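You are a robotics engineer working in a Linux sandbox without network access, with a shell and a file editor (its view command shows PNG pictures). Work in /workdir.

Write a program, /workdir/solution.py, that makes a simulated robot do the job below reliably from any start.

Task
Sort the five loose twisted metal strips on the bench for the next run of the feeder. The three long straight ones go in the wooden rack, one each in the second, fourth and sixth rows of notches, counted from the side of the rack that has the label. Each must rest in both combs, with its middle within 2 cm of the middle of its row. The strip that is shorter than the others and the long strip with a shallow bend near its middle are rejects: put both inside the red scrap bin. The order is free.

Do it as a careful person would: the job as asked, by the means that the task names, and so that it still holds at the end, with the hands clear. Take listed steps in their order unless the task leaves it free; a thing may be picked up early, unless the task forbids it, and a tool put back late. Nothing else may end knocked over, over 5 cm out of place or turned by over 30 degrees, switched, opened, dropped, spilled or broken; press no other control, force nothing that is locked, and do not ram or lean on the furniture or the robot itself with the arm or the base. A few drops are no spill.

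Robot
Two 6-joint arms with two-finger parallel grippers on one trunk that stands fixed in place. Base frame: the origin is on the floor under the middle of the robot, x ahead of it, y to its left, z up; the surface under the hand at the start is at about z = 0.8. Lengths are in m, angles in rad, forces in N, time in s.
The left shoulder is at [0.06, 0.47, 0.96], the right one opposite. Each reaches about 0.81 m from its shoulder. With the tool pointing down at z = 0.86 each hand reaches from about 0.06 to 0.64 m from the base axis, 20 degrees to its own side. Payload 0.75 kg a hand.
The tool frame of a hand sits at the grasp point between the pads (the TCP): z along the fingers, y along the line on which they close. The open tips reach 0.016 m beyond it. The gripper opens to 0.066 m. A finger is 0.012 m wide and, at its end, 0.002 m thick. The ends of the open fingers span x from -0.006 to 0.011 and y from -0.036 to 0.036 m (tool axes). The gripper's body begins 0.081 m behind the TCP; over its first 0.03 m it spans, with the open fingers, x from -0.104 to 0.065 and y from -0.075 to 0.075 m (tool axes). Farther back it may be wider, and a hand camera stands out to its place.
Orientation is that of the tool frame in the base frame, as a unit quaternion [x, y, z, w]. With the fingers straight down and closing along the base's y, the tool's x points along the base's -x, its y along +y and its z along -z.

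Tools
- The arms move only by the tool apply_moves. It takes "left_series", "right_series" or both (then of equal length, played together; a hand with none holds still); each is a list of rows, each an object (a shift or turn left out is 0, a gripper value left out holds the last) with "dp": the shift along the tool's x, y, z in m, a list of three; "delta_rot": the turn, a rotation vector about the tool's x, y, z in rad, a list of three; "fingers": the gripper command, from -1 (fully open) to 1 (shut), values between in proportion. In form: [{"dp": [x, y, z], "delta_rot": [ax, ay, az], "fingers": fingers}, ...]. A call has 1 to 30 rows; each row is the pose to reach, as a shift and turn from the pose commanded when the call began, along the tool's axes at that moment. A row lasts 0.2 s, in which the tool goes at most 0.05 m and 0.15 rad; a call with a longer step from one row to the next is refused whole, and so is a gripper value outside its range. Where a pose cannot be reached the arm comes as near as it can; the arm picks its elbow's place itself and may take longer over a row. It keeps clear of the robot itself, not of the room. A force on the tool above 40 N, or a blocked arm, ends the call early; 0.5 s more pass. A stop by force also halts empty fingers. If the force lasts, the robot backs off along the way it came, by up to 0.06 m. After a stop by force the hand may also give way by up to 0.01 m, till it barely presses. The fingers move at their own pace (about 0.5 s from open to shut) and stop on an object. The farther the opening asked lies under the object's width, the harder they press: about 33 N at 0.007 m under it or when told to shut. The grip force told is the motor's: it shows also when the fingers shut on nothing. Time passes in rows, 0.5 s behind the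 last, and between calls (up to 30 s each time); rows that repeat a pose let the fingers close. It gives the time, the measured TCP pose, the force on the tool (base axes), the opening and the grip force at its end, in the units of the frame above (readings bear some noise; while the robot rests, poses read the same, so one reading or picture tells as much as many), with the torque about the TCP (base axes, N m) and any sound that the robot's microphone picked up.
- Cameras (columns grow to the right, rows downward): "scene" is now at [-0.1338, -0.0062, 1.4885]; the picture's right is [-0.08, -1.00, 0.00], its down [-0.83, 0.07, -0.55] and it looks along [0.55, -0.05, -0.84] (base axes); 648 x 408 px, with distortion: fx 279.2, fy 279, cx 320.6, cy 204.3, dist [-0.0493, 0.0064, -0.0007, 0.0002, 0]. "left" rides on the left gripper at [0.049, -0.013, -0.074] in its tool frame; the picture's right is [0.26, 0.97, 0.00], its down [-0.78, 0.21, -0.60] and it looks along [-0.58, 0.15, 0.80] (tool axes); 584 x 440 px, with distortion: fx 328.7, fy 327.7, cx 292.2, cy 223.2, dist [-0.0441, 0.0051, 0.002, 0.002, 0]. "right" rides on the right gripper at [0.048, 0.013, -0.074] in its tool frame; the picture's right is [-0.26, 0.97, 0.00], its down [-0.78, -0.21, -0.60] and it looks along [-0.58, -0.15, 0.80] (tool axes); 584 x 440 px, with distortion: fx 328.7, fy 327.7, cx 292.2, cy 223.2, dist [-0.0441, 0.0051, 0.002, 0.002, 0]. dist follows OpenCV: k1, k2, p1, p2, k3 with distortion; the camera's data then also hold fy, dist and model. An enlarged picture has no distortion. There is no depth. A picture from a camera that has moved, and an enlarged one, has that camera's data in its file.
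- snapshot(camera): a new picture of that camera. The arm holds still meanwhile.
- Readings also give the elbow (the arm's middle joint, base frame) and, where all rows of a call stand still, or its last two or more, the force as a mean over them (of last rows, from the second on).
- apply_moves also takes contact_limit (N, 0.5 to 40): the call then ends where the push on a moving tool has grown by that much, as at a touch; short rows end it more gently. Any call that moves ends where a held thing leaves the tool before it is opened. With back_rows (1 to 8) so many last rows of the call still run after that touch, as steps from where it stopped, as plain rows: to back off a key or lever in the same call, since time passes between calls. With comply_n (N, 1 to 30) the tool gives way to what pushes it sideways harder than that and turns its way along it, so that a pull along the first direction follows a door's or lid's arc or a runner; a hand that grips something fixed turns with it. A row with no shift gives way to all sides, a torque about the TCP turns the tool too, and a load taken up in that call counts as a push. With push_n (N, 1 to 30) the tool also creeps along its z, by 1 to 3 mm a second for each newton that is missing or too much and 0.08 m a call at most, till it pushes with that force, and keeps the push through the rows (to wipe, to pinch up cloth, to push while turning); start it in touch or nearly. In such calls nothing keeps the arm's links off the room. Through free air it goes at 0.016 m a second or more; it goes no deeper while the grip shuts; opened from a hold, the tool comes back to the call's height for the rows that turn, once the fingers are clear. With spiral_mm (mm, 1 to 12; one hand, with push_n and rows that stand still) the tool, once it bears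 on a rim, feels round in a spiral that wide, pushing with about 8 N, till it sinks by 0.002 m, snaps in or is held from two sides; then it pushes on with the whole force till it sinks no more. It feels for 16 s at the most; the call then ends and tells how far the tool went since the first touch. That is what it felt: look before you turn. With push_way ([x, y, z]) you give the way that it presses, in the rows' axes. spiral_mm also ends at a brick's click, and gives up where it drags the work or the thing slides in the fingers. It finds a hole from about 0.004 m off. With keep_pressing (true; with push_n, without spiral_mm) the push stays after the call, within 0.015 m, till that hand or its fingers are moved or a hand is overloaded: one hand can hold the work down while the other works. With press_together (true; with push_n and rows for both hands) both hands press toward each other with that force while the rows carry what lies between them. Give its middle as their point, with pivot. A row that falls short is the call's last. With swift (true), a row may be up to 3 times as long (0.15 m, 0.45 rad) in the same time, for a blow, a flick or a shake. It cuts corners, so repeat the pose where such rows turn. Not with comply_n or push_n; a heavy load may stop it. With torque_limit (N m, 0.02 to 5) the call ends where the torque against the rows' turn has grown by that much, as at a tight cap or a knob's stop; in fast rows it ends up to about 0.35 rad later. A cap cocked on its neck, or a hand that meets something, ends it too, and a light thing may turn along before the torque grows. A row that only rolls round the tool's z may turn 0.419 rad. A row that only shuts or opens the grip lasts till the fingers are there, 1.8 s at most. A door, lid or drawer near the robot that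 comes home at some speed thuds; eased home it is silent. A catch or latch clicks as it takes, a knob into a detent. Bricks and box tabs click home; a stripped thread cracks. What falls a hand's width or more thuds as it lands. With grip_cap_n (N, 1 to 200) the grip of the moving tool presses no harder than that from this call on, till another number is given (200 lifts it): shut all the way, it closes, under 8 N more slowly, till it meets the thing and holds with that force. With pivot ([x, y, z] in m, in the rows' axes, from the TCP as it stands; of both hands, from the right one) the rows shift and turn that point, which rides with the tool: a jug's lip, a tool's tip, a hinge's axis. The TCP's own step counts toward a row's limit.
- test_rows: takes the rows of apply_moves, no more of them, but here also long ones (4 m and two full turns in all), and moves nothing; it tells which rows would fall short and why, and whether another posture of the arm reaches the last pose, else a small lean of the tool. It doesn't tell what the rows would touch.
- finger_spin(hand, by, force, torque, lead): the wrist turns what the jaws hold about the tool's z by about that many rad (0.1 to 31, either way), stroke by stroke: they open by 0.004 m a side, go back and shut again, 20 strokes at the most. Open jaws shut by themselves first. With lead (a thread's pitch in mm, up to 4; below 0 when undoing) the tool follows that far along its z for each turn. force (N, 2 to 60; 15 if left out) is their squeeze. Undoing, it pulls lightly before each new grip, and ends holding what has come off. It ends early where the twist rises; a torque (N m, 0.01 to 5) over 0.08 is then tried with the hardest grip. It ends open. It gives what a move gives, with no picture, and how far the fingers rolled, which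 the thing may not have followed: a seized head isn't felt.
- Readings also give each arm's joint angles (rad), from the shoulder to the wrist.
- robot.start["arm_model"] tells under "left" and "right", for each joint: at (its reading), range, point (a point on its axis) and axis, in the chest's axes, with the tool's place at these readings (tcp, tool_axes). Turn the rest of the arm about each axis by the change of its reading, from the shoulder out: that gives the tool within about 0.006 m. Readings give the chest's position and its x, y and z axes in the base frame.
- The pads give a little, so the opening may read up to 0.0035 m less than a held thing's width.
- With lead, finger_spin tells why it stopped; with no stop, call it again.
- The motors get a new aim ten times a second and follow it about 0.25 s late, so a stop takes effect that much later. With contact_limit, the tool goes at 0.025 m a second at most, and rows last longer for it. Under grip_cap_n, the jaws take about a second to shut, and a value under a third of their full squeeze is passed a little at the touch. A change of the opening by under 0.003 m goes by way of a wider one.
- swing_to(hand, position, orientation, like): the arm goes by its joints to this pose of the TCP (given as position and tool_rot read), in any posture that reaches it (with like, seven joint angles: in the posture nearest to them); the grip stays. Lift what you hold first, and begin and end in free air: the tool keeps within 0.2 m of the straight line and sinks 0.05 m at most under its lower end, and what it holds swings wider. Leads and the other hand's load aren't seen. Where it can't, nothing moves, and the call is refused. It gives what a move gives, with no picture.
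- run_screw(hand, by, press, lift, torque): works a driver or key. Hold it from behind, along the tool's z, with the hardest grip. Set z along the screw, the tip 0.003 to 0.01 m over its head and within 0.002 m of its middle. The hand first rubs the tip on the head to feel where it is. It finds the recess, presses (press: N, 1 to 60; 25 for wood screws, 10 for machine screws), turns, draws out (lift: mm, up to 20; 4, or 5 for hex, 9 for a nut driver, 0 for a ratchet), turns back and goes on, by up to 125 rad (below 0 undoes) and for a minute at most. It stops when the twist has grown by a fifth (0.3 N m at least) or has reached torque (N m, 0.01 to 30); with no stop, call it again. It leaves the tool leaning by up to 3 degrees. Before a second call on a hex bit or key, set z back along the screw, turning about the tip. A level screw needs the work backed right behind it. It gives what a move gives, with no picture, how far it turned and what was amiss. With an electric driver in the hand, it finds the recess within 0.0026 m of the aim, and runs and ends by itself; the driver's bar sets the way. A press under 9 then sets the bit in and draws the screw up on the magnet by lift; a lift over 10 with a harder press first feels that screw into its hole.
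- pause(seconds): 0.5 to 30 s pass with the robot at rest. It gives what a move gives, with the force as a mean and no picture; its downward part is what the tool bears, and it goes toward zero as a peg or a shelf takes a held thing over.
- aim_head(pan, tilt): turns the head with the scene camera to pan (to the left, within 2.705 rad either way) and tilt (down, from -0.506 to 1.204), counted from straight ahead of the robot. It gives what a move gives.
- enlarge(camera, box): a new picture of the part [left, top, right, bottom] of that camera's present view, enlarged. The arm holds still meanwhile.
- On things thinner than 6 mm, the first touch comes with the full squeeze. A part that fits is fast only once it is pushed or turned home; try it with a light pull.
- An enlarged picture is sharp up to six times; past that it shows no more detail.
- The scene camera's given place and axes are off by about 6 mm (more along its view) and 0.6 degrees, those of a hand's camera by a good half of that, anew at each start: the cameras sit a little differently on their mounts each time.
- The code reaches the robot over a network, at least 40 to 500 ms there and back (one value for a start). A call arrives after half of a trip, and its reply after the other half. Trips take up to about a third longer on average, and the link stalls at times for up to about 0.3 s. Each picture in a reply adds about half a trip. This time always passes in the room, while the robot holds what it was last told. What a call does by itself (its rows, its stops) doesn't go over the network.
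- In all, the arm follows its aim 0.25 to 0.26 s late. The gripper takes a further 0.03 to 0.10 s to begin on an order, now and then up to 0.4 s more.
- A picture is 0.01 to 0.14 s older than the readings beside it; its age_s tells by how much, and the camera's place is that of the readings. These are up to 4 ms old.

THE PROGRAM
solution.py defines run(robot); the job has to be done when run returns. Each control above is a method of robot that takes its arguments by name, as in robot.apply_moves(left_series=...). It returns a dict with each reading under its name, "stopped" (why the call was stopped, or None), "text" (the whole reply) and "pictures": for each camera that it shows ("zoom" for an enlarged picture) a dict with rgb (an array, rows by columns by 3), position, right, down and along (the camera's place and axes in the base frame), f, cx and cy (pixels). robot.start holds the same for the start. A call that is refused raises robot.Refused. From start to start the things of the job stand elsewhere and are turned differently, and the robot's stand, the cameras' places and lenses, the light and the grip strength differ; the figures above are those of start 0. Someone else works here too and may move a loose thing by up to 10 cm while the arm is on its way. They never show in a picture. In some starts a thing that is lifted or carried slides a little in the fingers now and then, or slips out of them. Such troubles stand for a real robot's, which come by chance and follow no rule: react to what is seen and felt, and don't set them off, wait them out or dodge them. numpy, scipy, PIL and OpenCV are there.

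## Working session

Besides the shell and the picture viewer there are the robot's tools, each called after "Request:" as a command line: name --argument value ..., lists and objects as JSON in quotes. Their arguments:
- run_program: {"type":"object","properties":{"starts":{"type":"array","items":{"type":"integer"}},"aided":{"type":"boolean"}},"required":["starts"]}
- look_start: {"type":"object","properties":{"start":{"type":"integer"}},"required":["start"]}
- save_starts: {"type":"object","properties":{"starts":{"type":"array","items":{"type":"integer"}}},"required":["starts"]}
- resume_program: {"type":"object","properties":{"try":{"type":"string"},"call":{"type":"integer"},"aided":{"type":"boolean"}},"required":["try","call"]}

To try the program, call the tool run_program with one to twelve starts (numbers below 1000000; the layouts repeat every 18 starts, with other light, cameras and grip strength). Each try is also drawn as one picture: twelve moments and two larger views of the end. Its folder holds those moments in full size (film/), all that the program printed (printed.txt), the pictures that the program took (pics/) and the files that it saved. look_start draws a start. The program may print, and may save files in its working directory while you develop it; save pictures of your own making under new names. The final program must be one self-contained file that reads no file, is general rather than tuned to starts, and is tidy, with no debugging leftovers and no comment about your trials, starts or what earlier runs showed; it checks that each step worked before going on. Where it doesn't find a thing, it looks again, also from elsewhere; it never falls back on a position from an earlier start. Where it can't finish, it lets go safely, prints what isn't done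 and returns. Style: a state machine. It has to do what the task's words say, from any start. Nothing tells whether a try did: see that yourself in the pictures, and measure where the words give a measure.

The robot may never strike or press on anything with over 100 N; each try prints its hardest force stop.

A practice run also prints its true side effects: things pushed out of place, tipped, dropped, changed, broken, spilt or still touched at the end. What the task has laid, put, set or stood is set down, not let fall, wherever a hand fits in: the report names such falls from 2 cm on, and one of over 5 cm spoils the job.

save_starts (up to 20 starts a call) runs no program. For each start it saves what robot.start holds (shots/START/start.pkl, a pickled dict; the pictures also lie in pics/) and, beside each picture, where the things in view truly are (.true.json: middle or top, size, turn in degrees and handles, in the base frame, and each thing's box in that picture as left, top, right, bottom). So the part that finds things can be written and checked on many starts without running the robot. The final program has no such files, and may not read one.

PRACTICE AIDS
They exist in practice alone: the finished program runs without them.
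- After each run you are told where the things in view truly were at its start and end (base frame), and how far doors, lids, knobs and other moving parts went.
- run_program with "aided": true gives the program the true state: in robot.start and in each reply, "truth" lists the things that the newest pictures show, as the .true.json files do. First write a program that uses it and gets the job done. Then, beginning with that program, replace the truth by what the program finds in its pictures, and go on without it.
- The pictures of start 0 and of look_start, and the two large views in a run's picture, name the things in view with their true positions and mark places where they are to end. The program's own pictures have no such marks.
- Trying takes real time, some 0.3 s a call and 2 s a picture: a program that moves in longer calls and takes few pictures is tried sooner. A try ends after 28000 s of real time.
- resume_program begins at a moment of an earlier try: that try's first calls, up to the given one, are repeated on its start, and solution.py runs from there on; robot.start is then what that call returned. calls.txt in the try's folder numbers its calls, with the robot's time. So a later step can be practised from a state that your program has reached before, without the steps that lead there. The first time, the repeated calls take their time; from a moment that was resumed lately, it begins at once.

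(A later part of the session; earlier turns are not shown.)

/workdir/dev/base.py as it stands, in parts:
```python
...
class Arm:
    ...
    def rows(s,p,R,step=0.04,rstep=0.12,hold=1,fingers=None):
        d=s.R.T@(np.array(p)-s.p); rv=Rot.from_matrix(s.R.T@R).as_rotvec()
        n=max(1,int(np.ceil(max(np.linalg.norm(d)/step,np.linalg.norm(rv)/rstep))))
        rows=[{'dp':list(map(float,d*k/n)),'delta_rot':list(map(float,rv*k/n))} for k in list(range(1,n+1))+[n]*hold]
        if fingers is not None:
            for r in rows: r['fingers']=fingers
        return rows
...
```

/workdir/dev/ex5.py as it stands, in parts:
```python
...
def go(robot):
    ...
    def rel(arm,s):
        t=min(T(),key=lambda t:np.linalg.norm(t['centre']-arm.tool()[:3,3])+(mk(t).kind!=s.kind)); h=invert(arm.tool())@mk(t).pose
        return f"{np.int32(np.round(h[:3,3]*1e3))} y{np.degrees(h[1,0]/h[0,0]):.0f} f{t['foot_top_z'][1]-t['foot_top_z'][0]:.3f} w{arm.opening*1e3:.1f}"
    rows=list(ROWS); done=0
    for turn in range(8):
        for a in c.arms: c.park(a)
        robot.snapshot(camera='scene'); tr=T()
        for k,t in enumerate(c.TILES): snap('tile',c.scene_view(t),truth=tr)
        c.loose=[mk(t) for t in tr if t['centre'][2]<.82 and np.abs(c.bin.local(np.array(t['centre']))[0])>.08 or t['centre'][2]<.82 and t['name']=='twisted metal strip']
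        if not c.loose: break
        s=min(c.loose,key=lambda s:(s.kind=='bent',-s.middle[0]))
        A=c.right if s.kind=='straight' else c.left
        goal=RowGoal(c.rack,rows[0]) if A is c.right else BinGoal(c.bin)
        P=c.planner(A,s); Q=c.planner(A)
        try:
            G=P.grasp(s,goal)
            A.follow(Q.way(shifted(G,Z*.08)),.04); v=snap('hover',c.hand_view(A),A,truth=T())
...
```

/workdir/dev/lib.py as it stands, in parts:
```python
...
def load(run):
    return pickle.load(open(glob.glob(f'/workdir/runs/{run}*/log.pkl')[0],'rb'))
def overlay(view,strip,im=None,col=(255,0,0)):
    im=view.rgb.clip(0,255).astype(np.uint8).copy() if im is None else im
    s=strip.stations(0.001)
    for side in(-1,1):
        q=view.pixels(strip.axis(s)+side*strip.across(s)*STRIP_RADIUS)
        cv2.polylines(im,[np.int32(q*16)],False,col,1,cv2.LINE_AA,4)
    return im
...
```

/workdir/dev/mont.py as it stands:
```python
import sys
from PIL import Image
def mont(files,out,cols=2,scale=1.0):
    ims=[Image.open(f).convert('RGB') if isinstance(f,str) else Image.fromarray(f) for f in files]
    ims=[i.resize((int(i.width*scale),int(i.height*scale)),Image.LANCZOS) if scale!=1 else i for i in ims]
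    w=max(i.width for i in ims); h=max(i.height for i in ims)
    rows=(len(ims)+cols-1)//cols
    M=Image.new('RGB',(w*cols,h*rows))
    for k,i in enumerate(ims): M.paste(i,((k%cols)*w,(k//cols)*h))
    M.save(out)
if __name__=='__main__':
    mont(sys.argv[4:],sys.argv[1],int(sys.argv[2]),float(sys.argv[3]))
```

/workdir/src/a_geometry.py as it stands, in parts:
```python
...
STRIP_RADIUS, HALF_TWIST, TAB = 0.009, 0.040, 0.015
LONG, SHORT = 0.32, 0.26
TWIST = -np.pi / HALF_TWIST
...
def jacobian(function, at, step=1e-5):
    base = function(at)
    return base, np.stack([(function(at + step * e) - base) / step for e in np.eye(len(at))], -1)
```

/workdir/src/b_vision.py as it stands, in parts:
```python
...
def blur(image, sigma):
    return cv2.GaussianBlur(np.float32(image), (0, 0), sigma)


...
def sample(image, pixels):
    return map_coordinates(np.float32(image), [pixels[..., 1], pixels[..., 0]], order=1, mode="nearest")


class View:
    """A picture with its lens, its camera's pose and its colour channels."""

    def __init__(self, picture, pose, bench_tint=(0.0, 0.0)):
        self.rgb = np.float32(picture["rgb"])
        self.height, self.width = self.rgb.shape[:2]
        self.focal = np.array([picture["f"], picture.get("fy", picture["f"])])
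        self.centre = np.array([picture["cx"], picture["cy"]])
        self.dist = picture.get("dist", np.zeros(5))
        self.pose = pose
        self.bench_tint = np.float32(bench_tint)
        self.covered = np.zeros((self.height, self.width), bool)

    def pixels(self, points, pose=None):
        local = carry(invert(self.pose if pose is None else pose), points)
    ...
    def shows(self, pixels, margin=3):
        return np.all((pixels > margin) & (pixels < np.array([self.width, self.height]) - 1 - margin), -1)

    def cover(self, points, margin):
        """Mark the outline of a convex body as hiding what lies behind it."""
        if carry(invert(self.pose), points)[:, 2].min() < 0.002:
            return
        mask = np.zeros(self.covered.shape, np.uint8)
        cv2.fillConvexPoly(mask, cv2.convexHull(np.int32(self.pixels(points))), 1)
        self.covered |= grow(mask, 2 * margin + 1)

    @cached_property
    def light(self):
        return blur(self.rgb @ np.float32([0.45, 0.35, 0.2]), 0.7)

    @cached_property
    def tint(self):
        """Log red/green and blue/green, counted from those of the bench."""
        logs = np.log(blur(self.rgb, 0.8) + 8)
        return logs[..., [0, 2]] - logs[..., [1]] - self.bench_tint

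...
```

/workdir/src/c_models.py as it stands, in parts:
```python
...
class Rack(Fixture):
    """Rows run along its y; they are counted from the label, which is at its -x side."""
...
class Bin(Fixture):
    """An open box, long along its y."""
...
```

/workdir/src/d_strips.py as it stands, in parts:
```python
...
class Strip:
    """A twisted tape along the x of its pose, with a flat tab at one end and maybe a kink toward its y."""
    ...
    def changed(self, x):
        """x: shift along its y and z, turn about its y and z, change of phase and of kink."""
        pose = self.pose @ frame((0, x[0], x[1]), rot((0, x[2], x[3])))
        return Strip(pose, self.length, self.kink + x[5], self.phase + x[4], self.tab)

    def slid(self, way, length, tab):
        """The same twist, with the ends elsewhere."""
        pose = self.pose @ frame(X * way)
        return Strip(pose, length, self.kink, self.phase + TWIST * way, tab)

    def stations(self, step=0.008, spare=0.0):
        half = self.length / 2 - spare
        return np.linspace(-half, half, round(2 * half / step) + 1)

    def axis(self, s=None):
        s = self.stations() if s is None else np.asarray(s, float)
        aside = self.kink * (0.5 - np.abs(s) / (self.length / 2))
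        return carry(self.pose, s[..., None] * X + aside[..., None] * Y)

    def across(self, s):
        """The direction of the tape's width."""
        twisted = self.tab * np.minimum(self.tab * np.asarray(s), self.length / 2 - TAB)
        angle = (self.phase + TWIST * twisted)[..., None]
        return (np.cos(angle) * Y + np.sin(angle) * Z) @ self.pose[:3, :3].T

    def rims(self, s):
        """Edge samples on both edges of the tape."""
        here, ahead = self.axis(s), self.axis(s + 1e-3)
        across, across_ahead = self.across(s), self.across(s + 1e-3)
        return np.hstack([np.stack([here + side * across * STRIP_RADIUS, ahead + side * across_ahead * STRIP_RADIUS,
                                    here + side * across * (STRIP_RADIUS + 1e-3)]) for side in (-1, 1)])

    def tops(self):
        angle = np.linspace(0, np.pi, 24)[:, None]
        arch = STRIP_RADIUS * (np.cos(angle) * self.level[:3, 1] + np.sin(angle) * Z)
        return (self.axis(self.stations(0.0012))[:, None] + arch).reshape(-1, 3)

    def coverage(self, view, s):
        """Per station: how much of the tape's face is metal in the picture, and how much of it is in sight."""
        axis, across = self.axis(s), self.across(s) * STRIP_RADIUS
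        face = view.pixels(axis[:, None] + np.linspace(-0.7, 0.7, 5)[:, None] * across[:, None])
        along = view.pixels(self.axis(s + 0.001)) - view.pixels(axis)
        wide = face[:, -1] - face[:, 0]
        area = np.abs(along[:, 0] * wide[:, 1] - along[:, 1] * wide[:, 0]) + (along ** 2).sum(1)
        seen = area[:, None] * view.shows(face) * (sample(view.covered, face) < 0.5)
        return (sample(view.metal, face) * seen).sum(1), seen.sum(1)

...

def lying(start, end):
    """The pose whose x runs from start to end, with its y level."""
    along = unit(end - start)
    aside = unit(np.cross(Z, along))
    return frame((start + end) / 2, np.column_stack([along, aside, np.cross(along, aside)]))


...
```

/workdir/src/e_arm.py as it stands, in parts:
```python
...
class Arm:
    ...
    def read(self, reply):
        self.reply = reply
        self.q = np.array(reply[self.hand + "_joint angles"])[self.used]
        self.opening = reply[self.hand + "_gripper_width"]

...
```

```bash
cd /workdir; cat > dev/show.py <<'EOF'
exec(open('/workdir/dev/lib.py').read())
log=load(sys.argv[1]); t0,t1=float(sys.argv[2]),float(sys.argv[3]); t=0
for i,(n,k,r) in enumerate(log):
    t=r.get('time',t)
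    if not t0<=t<=t1: continue
    if n=='apply_moves':
        h=list(k)[0].split('_')[0]; rows=k[h+'_series']
        print(i,t,h[0],len(rows),'dp',np.round(np.array(rows[-1]['dp'])*1e3,1),'f',rows[-1].get('fingers'),r[h+'_position'],'F',r[h+'_force'],'w',r[h+'_gripper_width'],r['stopped'] or '')
    elif n=='note' and k[0]=='view': print(i,'view',k[1],None if k[5] is None else k[5][:3,3],[(a['centre'],a['yaw']) for a in k[8].get('truth',[]) if k[5] is not None and np.linalg.norm(a['centre']-k[5][:3,3])<float(sys.argv[4])])
    elif n not in('snapshot','enlarge'): print(i,t,n,k if n=='note' else '')
EOF
python3 dev/show.py 007_start1/ 280 300 0.1 2>&1 | tail -3; sed -i "s#runs/{run}\*/log.pkl#runs/{run}/log.pkl' if '_' in run else f'/workdir/runs/{run}*/log.pkl#" dev/lib.py; python3 dev/show.py 007_start1 280 300 0.1; python3 dev/show.py 007_start9 95 135 0.2
```

```text
    log=load(sys.argv[1]); t0,t1=float(sys.argv[2]),float(sys.argv[3]); t=0
  File "<string>", line 15, in load
IndexError: list index out of range
173 287.4 r 22 dp [ 73.9 143.  250.2] f None [0.2345, -0.3356, 0.8981] F [2.0, -0.6, 5.9] w 0.066 
174 288.4 r 1 dp [0. 0. 0.] f None [0.2338, -0.3362, 0.8975] F [2.1, 0.2, 5.7] w 0.066 
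176 view hover [ 0.231 -0.34   0.899] [([0.231, -0.327, 0.809], -90.0)]
177 291.6 r 4 dp [0. 0. 0.] f 0.09090909090909094 [0.2332, -0.3363, 0.8966] F [-0.6, -1.8, 3.4] w 0.0301 
178 293.9 r 7 dp [-2.4  3.8 49.9] f None [0.2327, -0.3346, 0.8474] F [3.2, -0.1, 7.7] w 0.0301 
180 view near [ 0.23  -0.34   0.849] [([0.231, -0.327, 0.809], -90.0)]
181 296.4 r 6 dp [-0.9  4.1 30.1] f None [0.232, -0.3321, 0.8176] F [1.1, 1.5, 9.3] w 0.0301 
182 297.5 r 4 dp [0. 0. 0.] f 1.0 [0.2244, -0.3331, 0.8163] F [5.1, 0.8, 0.5] w 0.0072 stopped in row 1 (right hand): the force on the tool passed its limit at 54 N (the readings are from after the stop); the commanded pose is now the measured one
183 298.7 r 2 dp [  0.2  -2.3 -29.9] f None [0.2205, -0.3363, 0.8406] F [-2.4, 0.5, -10.5] w 0.0072 
184 299.7 swing_to 
42 96.8 l 8 dp [ 10.2   7.7 -24.8] f None [0.3826, 0.3922, 1.029] F [13.4, 1.6, 0.3] w 0.066 
44 102.9 l 22 dp [-112.5   57.    31.3] f None [0.5059, 0.3833, 1.0336] F [-15.1, 0.6, -3.6] w 0.066 
46 108.5 l 22 dp [ -40.1 -137.8 -179.6] f None [0.3242, 0.4611, 1.1376] F [12.6, 1.2, 8.4] w 0.066 
47 110.3 l 6 dp [ 24.9   4.1 -12.7] f None [0.3001, 0.4714, 1.1481] F [7.6, 0.4, 3.4] w 0.066 
50 view tile None []
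52 view tile None []
53 117.2 r 22 dp [-180.2  128.9  256.8] f None [0.4753, -0.344, 0.8949] F [-1.8, -1.6, 4.9] w 0.0659 
54 118.0 r 1 dp [0. 0. 0.] f None [0.4752, -0.344, 0.8945] F [-2.0, -1.0, 3.2] w 0.0659 
56 view hover [ 0.474 -0.345  0.895] [([0.474, -0.33, 0.809], -90.0), ([0.364, -0.326, 0.809], -90.0), ([0.304, -0.313, 0.809], -90.0)]
57 120.3 r 4 dp [0. 0. 0.] f 0.09090909090909094 [0.4757, -0.3434, 0.8942] F [1.9, 0.6, 5.2] w 0.0297 
58 122.2 r 6 dp [-5.5  0.8 48.3] f None [0.4763, -0.3397, 0.848] F [4.6, 0.9, 5.0] w 0.0297 
59 123.1 r 2 dp [0.8 1.4 1.2] f None [0.4744, -0.3404, 0.8453] F [2.6, 0.2, 4.4] w 0.0297 
61 view near [ 0.473 -0.342  0.846] [([0.474, -0.33, 0.809], -90.0), ([0.364, -0.326, 0.809], -90.0), ([0.304, -0.313, 0.809], -90.0)]
62 125.0 r 6 dp [-1.  -0.  29.4] f None [0.4753, -0.3398, 0.8174] F [5.6, 0.0, 5.9] w 0.0297 
63 126.5 r 4 dp [0. 0. 0.] f 1.0 [0.4756, -0.3392, 0.8169] F [-5.3, -2.7, 6.2] w 0.0077 
64 128.1 r 5 dp [ -1.   -8.5 -47.5] f None [0.4752, -0.3394, 0.8431] F [-2.2, -2.1, -9.8] w 0.0077 
66 view lift [ 0.474 -0.341  0.844] [([0.475, -0.329, 0.835], -91.0), ([0.364, -0.326, 0.809], -90.0), ([0.304, -0.313, 0.809], -90.0)]
68 view lift_scene [ 0.474 -0.341  0.844] [([0.475, -0.329, 0.835], -91.0), ([0.364, -0.326, 0.809], -90.0), ([0.304, -0.313, 0.809], -90.0)]
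69 131.6 r 12 dp [ -42.3 -210.5   -4.5] f None [0.6851, -0.2855, 0.8687] F [-23.7, -9.5, 1.3] w 0.008 
70 132.5 r 2 dp [ 0.3 -1.4 -0. ] f None [0.6865, -0.2857, 0.8695] F [-20.9, -7.6, 1.8] w 0.008 
72 view over [ 0.685 -0.291  0.87 ] [([0.691, -0.279, 0.863], -90.0)]
74 view over_scene [ 0.685 -0.291  0.87 ] [([0.691, -0.279, 0.863], -90.0)]
75 134.3 r 5 dp [-1.1 23.1 26.6] f None [0.6881, -0.2856, 0.8436] F [2.5, 0.8, 6.8] w 0.008 
```

```bash
cd /workdir; cat >> dev/lib.py <<'EOF'
def views(run,tags=None):
    log=load(run); out=[]; w={}
    for i,(n,k,r) in enumerate(log):
        for h in('left','right'):
            if h+'_gripper_width' in r: w[h]=r[h+'_gripper_width']
        if n=='note' and k[0]=='view' and (tags is None or k[1] in tags):
            j=max(j for j in range(i) if log[j][2].get('pictures')); (cam,p),=log[j][2]['pictures'].items()
            v=View(p,k[2],k[3]); v.covered=np.unpackbits(k[4])[:v.covered.size].reshape(v.covered.shape)>0
            v.tag,v.tool,v.rack,v.bin,v.extra,v.cam,v.index,v.opening=k[1],k[5],Rack(k[6]),Bin(k[7]),k[8],cam,i,w.get(cam); out.append(v)
    return out
def shade(v):
    im=v.rgb.clip(0,255).astype(np.uint8).copy(); im[v.covered]=im[v.covered]//2+np.uint8([0,0,60]); return im
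EOF
cat > dev/v1.py <<'EOF'
exec(open('/workdir/dev/lib.py').read())
V=views('007_start9'); print([(v.index,v.tag) for v in V[-9:]])
mont([shade(v) for v in V[-9:]],'pics/a.png',3)
EOF
python3 dev/v1.py
```

```text
[(200, 'hover'), (204, 'near'), (209, 'lift'), (211, 'lift_scene'), (216, 'over'), (218, 'over_scene'), (225, 'inspect'), (230, 'tile'), (232, 'tile')]
```

View /workdir/pics/a.png

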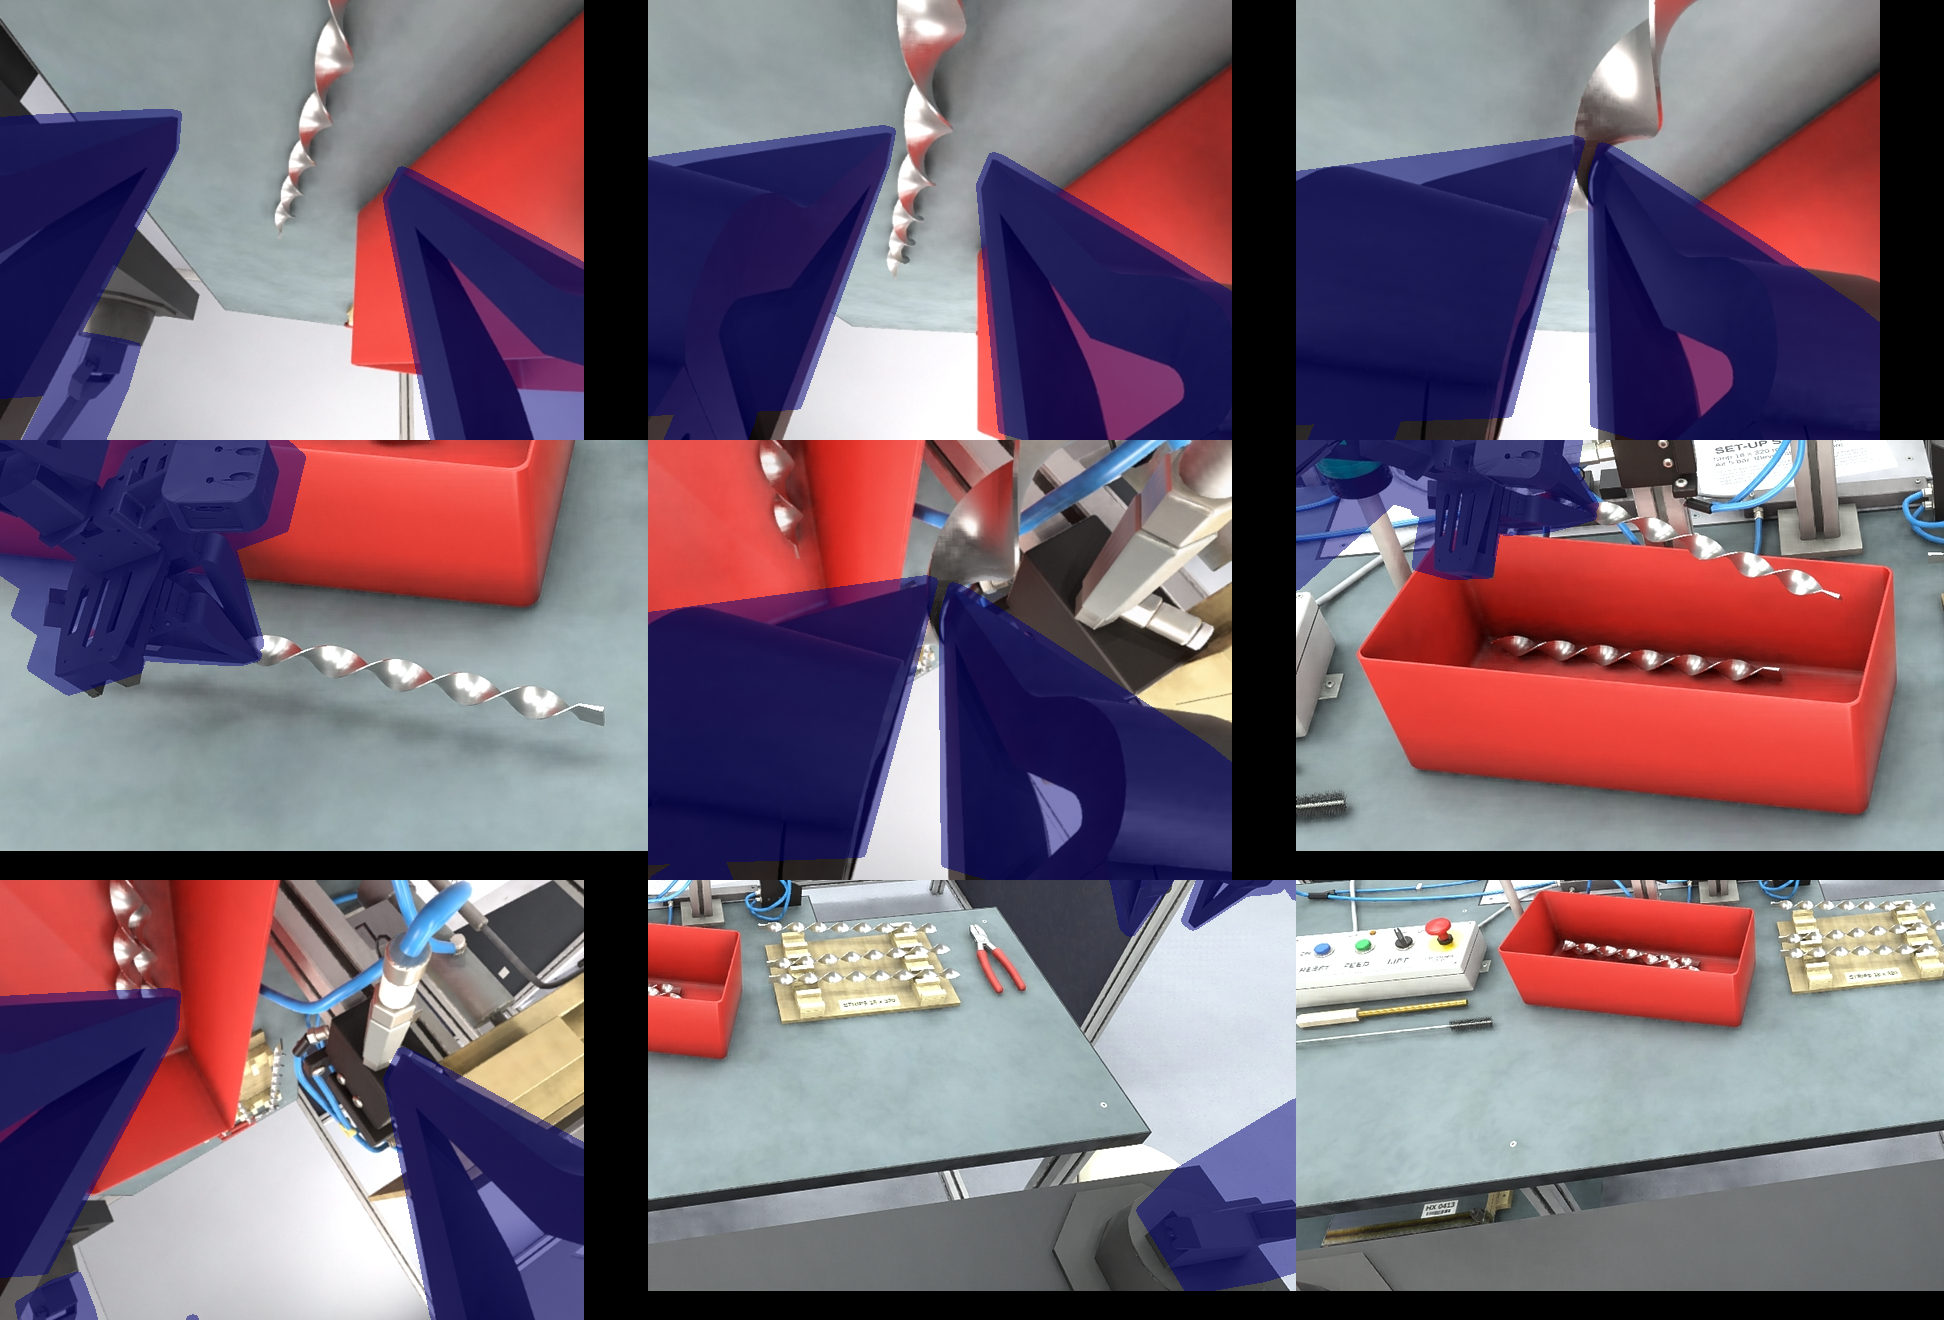

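```bash
cd /workdir; python3 - <<'EOF'
def sub(f,a,b):
    s=open(f).read(); assert a in s,(f,a); open(f,'w').write(s.replace(a,b,1))
def cut(f,a,b,new=''):
    s=open(f).read(); i=s.index(a); j=s.index(b,i); open(f,'w').write(s[:i]+new+s[j:])
B='src/b_vision.py'; D='src/d_strips.py'
sub(B,'''        self.covered = np.zeros((self.height, self.width), bool)
''','''        self.covered = np.zeros((self.height, self.width), bool)
        self.fields = {}
''')
sub(B,'''    @cached_property
    def light(self):''','''    def edge_field(self, sigma):
        """Colour edges as complex numbers: strength from 0 to 1, at twice the angle of their direction."""
        if sigma not in self.fields:
            logs = np.log(blur(self.rgb, 0.7) + 30)
            channels = np.dstack([logs.mean(2), CH * (logs - logs.mean(2, keepdims=True))])
            down, right = np.gradient(channels, axis=(0, 1))
            twice = ((down - 1j * right) ** 2).sum(2)
            size = np.sqrt((down ** 2 + right ** 2).sum(2))
            field = twice / ((size + 1e-6) * (size + EC)) * ~self.covered
            self.fields[sigma] = np.pad(blur(np.dstack([field.real, field.imag]), sigma)[2:-2, 2:-2], ((2, 2), (2, 2), (0, 0)))
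        return self.fields[sigma]

    def agreement(self, pixels, directions, sigma):
        """How well edges at some pixels run in the given directions, from -1 to 1."""
        twice = (directions[..., 0] + 1j * directions[..., 1]) ** 2
        twice /= np.abs(twice) + 1e-12
        found = cv2.remap(self.edge_field(sigma), np.float32(pixels), None, cv2.INTER_LINEAR)
        return found[..., 0] * twice.real + found[..., 1] * twice.imag

    @cached_property
    def light(self):''')
sub(B,'class View:','CH, EC = 2.0, 0.04\n\n\nclass View:')
cut(D,'    def rims(self','    def tops','''    def rims(self, s):
        """Points on both edges of the tape."""
        return self.axis(s) + np.multiply.outer((-STRIP_RADIUS, STRIP_RADIUS), self.across(s))

''')
cut(D,'    def coverage','def lying','''    def traced(self, view, s):
        """The rims in a picture: their pixels, their directions and the weights of those in sight."""
        pixels = view.pixels(self.rims(s))
        directions = view.pixels(self.rims(s + 0.001)) - pixels
        in_sight = view.shows(pixels) & (sample(view.covered, pixels) < 0.5)
        return pixels, directions, in_sight * np.sqrt(np.linalg.norm(directions, axis=-1))

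    def support(self, views, s):
        """Per station: how well the rims lie on edges in the pictures, and how much of them is in sight."""
        traces = [self.traced(view, s) for view in views]
        return (sum((view.agreement(pixels, directions, 0.8) * weights).sum(0)
                    for view, (pixels, directions, weights) in zip(views, traces)),
                sum(weights.sum(0) for _, _, weights in traces))

    def match(self, views):
        agreement, weights = self.support(views, self.stations(0.002))
        return agreement.sum() / (weights.sum() + 1e-9)

    def fitted(self, views, spread, count=500):
        """This strip moved onto its rims in the pictures. spread: the likely size of each part of changed()."""
        random, spread = np.random.default_rng(0), np.array(spread)
        s = self.stations(0.002)
        best, doubt = np.zeros(6), np.eye(6)
        for sigma in (3.0, 3.0, 2.0, 2.0, 1.3, 1.3, 0.8, 0.8, 0.8, 0.8):
            changes = random.multivariate_normal(np.zeros(6), doubt, count * (4 if not best.any() else 1))
            scores = -PR * ((best + changes) ** 2).sum(1)
            for view in views:
                def trace(x):
                    return np.stack(self.changed(x * spread).traced(view, s)[:2]).reshape(2, -1, 2)
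                weights = self.changed(best * spread).traced(view, s)[2].ravel()
                here, slopes = jacobian(trace, best, 0.02)
                pixels, directions = here[:, None] + np.moveaxis(slopes @ changes.T, -1, 1)
                scores += view.agreement(pixels, directions, sigma) @ weights
            leaders = changes[np.argsort(-scores)[:count // 20]]
            best, doubt = best + leaders.mean(0), 0.8 * np.cov(leaders.T) * 1.5 + 0.1 * doubt
        return self.changed(best * spread)

    def with_ends(self, views, lengths, reach):
        """This strip slid along itself, and given one of the lengths, to where its rims show."""
        level = 0.45 * self.match(views)

        def evidence(strip):
            agreement, weights = strip.support(views, strip.stations(0.002))
            return (agreement - level * weights).sum()

        return max((self.slid(way, length, tab) for way in np.arange(-reach, reach + 1e-6, 0.002)
                    for length in lengths for tab in (-1, 1)), key=evidence)


PR = 0.5


''')
EOF
cat > dev/s1.py <<'EOF'
exec(open('/workdir/dev/lib.py').read())
def mk(t,off):
    a=np.radians(t['yaw']); d=np.array([np.cos(a),np.sin(a),0]); n=t['name']; m=np.array(t['centre'])+off
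    s=Strip(lying(m-d,m+d),SHORT if 'short' in n else LONG,0.011 if 'bent' in n else 0,0,-1); s.phase=np.pi/2+TWIST*(s.length/2-TAB); return s
OFF={'007_start1':[-.001,-.003,0],'007_start17':[-.005,.0013,0],'007_start9':[-.0013,-.0013,0]}
if __name__=='__main__':
  out=[]
  for run in OFF:
    V=views(run,['tile'])
    for pair in(V[:2],V[-2:]):
      ims=[None,None]
      for t in pair[0].extra['truth']:
        s=mk(t,OFF[run]); t0=time.time(); s0=s
        vs=[pair[0]] if t['name']=='twisted metal strip' else [pair[1]]
        if s.kind=='bent': s.kink=0
        s=s.fitted(vs,[.003,.0005,.002,.02,.6,.008]); s=s.with_ends(vs,(SHORT,LONG),.04); s=s.fitted(vs,[.001,.0005,.002,.005,.1,.002])
        print(run,t['name'][:9],t['centre'][2],s.kind,np.round((s.middle-s0.middle)*1e3,1),round(s.kink*1e3,1),s.tab,'m',round(s.match(vs),2),round(time.time()-t0,2))
        k=pair.index(vs[0]); ims[k]=overlay(vs[0],s,ims[k])
      out+=[i for i in ims if i is not None]
  mont(out[:6],'pics/a.png',3)
EOF
OMP_NUM_THREADS=1 python3 dev/s1.py
```

```text
007_start1 twisted m 0.809 straight [-0. -4. -0.] 0.2 -1 m 0.44 1.35
007_start1 twisted m 0.809 straight [-0.7 -2.  -0. ] -0.0 -1 m 0.45 1.08
007_start1 twisted m 0.809 straight [-1.  -2.   0.2] 0.1 -1 m 0.47 1.01
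007_start1 short twi 0.809 short [0.8 4.1 0.1] 0.7 -1 m 0.45 1.26
007_start1 bent twis 0.809 bent [-4.   2.  -0.2] -9.6 -1 m 0.41 0.99
007_start1 twisted m 0.837 straight [-0.3  0.  -0.1] -0.7 -1 m 0.41 1.32
007_start1 twisted m 0.833 straight [ -0.2 -16.    0.1] 0.2 1 m 0.4 1.13
007_start1 twisted m 0.833 straight [-0.3 -2.  -0. ] 0.2 -1 m 0.42 0.97
007_start1 short twi 0.813 straight [  5.3 -29.5   0. ] -4.9 -1 m 0.35 1.28
007_start1 bent twis 0.821 short [ 0.5 32.1  0.1] -17.1 -1 m 0.38 0.94
007_start17 twisted m 0.809 straight [-0.8 -2.   0.2] 0.1 -1 m 0.44 1.4
007_start17 twisted m 0.809 straight [-0.7 -4.   0.2] -0.1 -1 m 0.44 0.93
007_start17 twisted m 0.809 straight [-0.8 -4.   0.1] 0.1 -1 m 0.44 0.97
007_start17 short twi 0.809 short [0.9 1.9 0. ] -1.0 -1 m 0.44 1.15
007_start17 bent twis 0.809 bent [6.  1.3 0.4] -9.2 -1 m 0.4 0.97
007_start17 twisted m 0.833 straight [-0.8 -2.   0.1] -0.4 -1 m 0.39 1.45
007_start17 twisted m 0.833 straight [-0.5 -6.   0.1] -0.4 -1 m 0.43 1.0
007_start17 twisted m 0.833 straight [-0.1 -6.   0.1] -0.2 -1 m 0.46 1.04
007_start17 short twi 0.813 straight [  1.3 -32.    0.1] -3.1 -1 m 0.3 1.26
007_start17 bent twis 0.818 short [16.1 31.3  0.4] -9.1 -1 m 0.4 0.83
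007_start9 twisted m 0.809 straight [-0.6 -4.  -0. ] 0.5 -1 m 0.44 1.31
007_start9 twisted m 0.809 straight [-0.7 -2.  -0. ] 0.1 -1 m 0.46 0.99
007_start9 twisted m 0.809 straight [-1.  -2.   0.2] 0.2 -1 m 0.46 1.05
007_start9 short twi 0.809 short [-2.7 13.7 -0. ] -1.4 1 m 0.52 1.35
007_start9 bent twis 0.809 bent [ 6.4 -0.9  0. ] -10.4 -1 m 0.44 1.11
007_start9 twisted m 0.839 straight [-0.7 -1.9 -0.2] -1.1 -1 m 0.43 1.31
007_start9 twisted m 0.833 straight [-0.2  0.   0.1] 0.3 -1 m 0.41 1.01
007_start9 twisted m 0.837 straight [ 0.2 -0.  -0.2] -0.8 -1 m 0.41 0.99
007_start9 short twi 0.813 bent [  3.9 -28.6   0.8] 5.8 -1 m 0.43 1.25
007_start9 bent twis 0.819 bent [-0.2  6.8 -0.1] 18.3 -1 m 0.29 0.97
```

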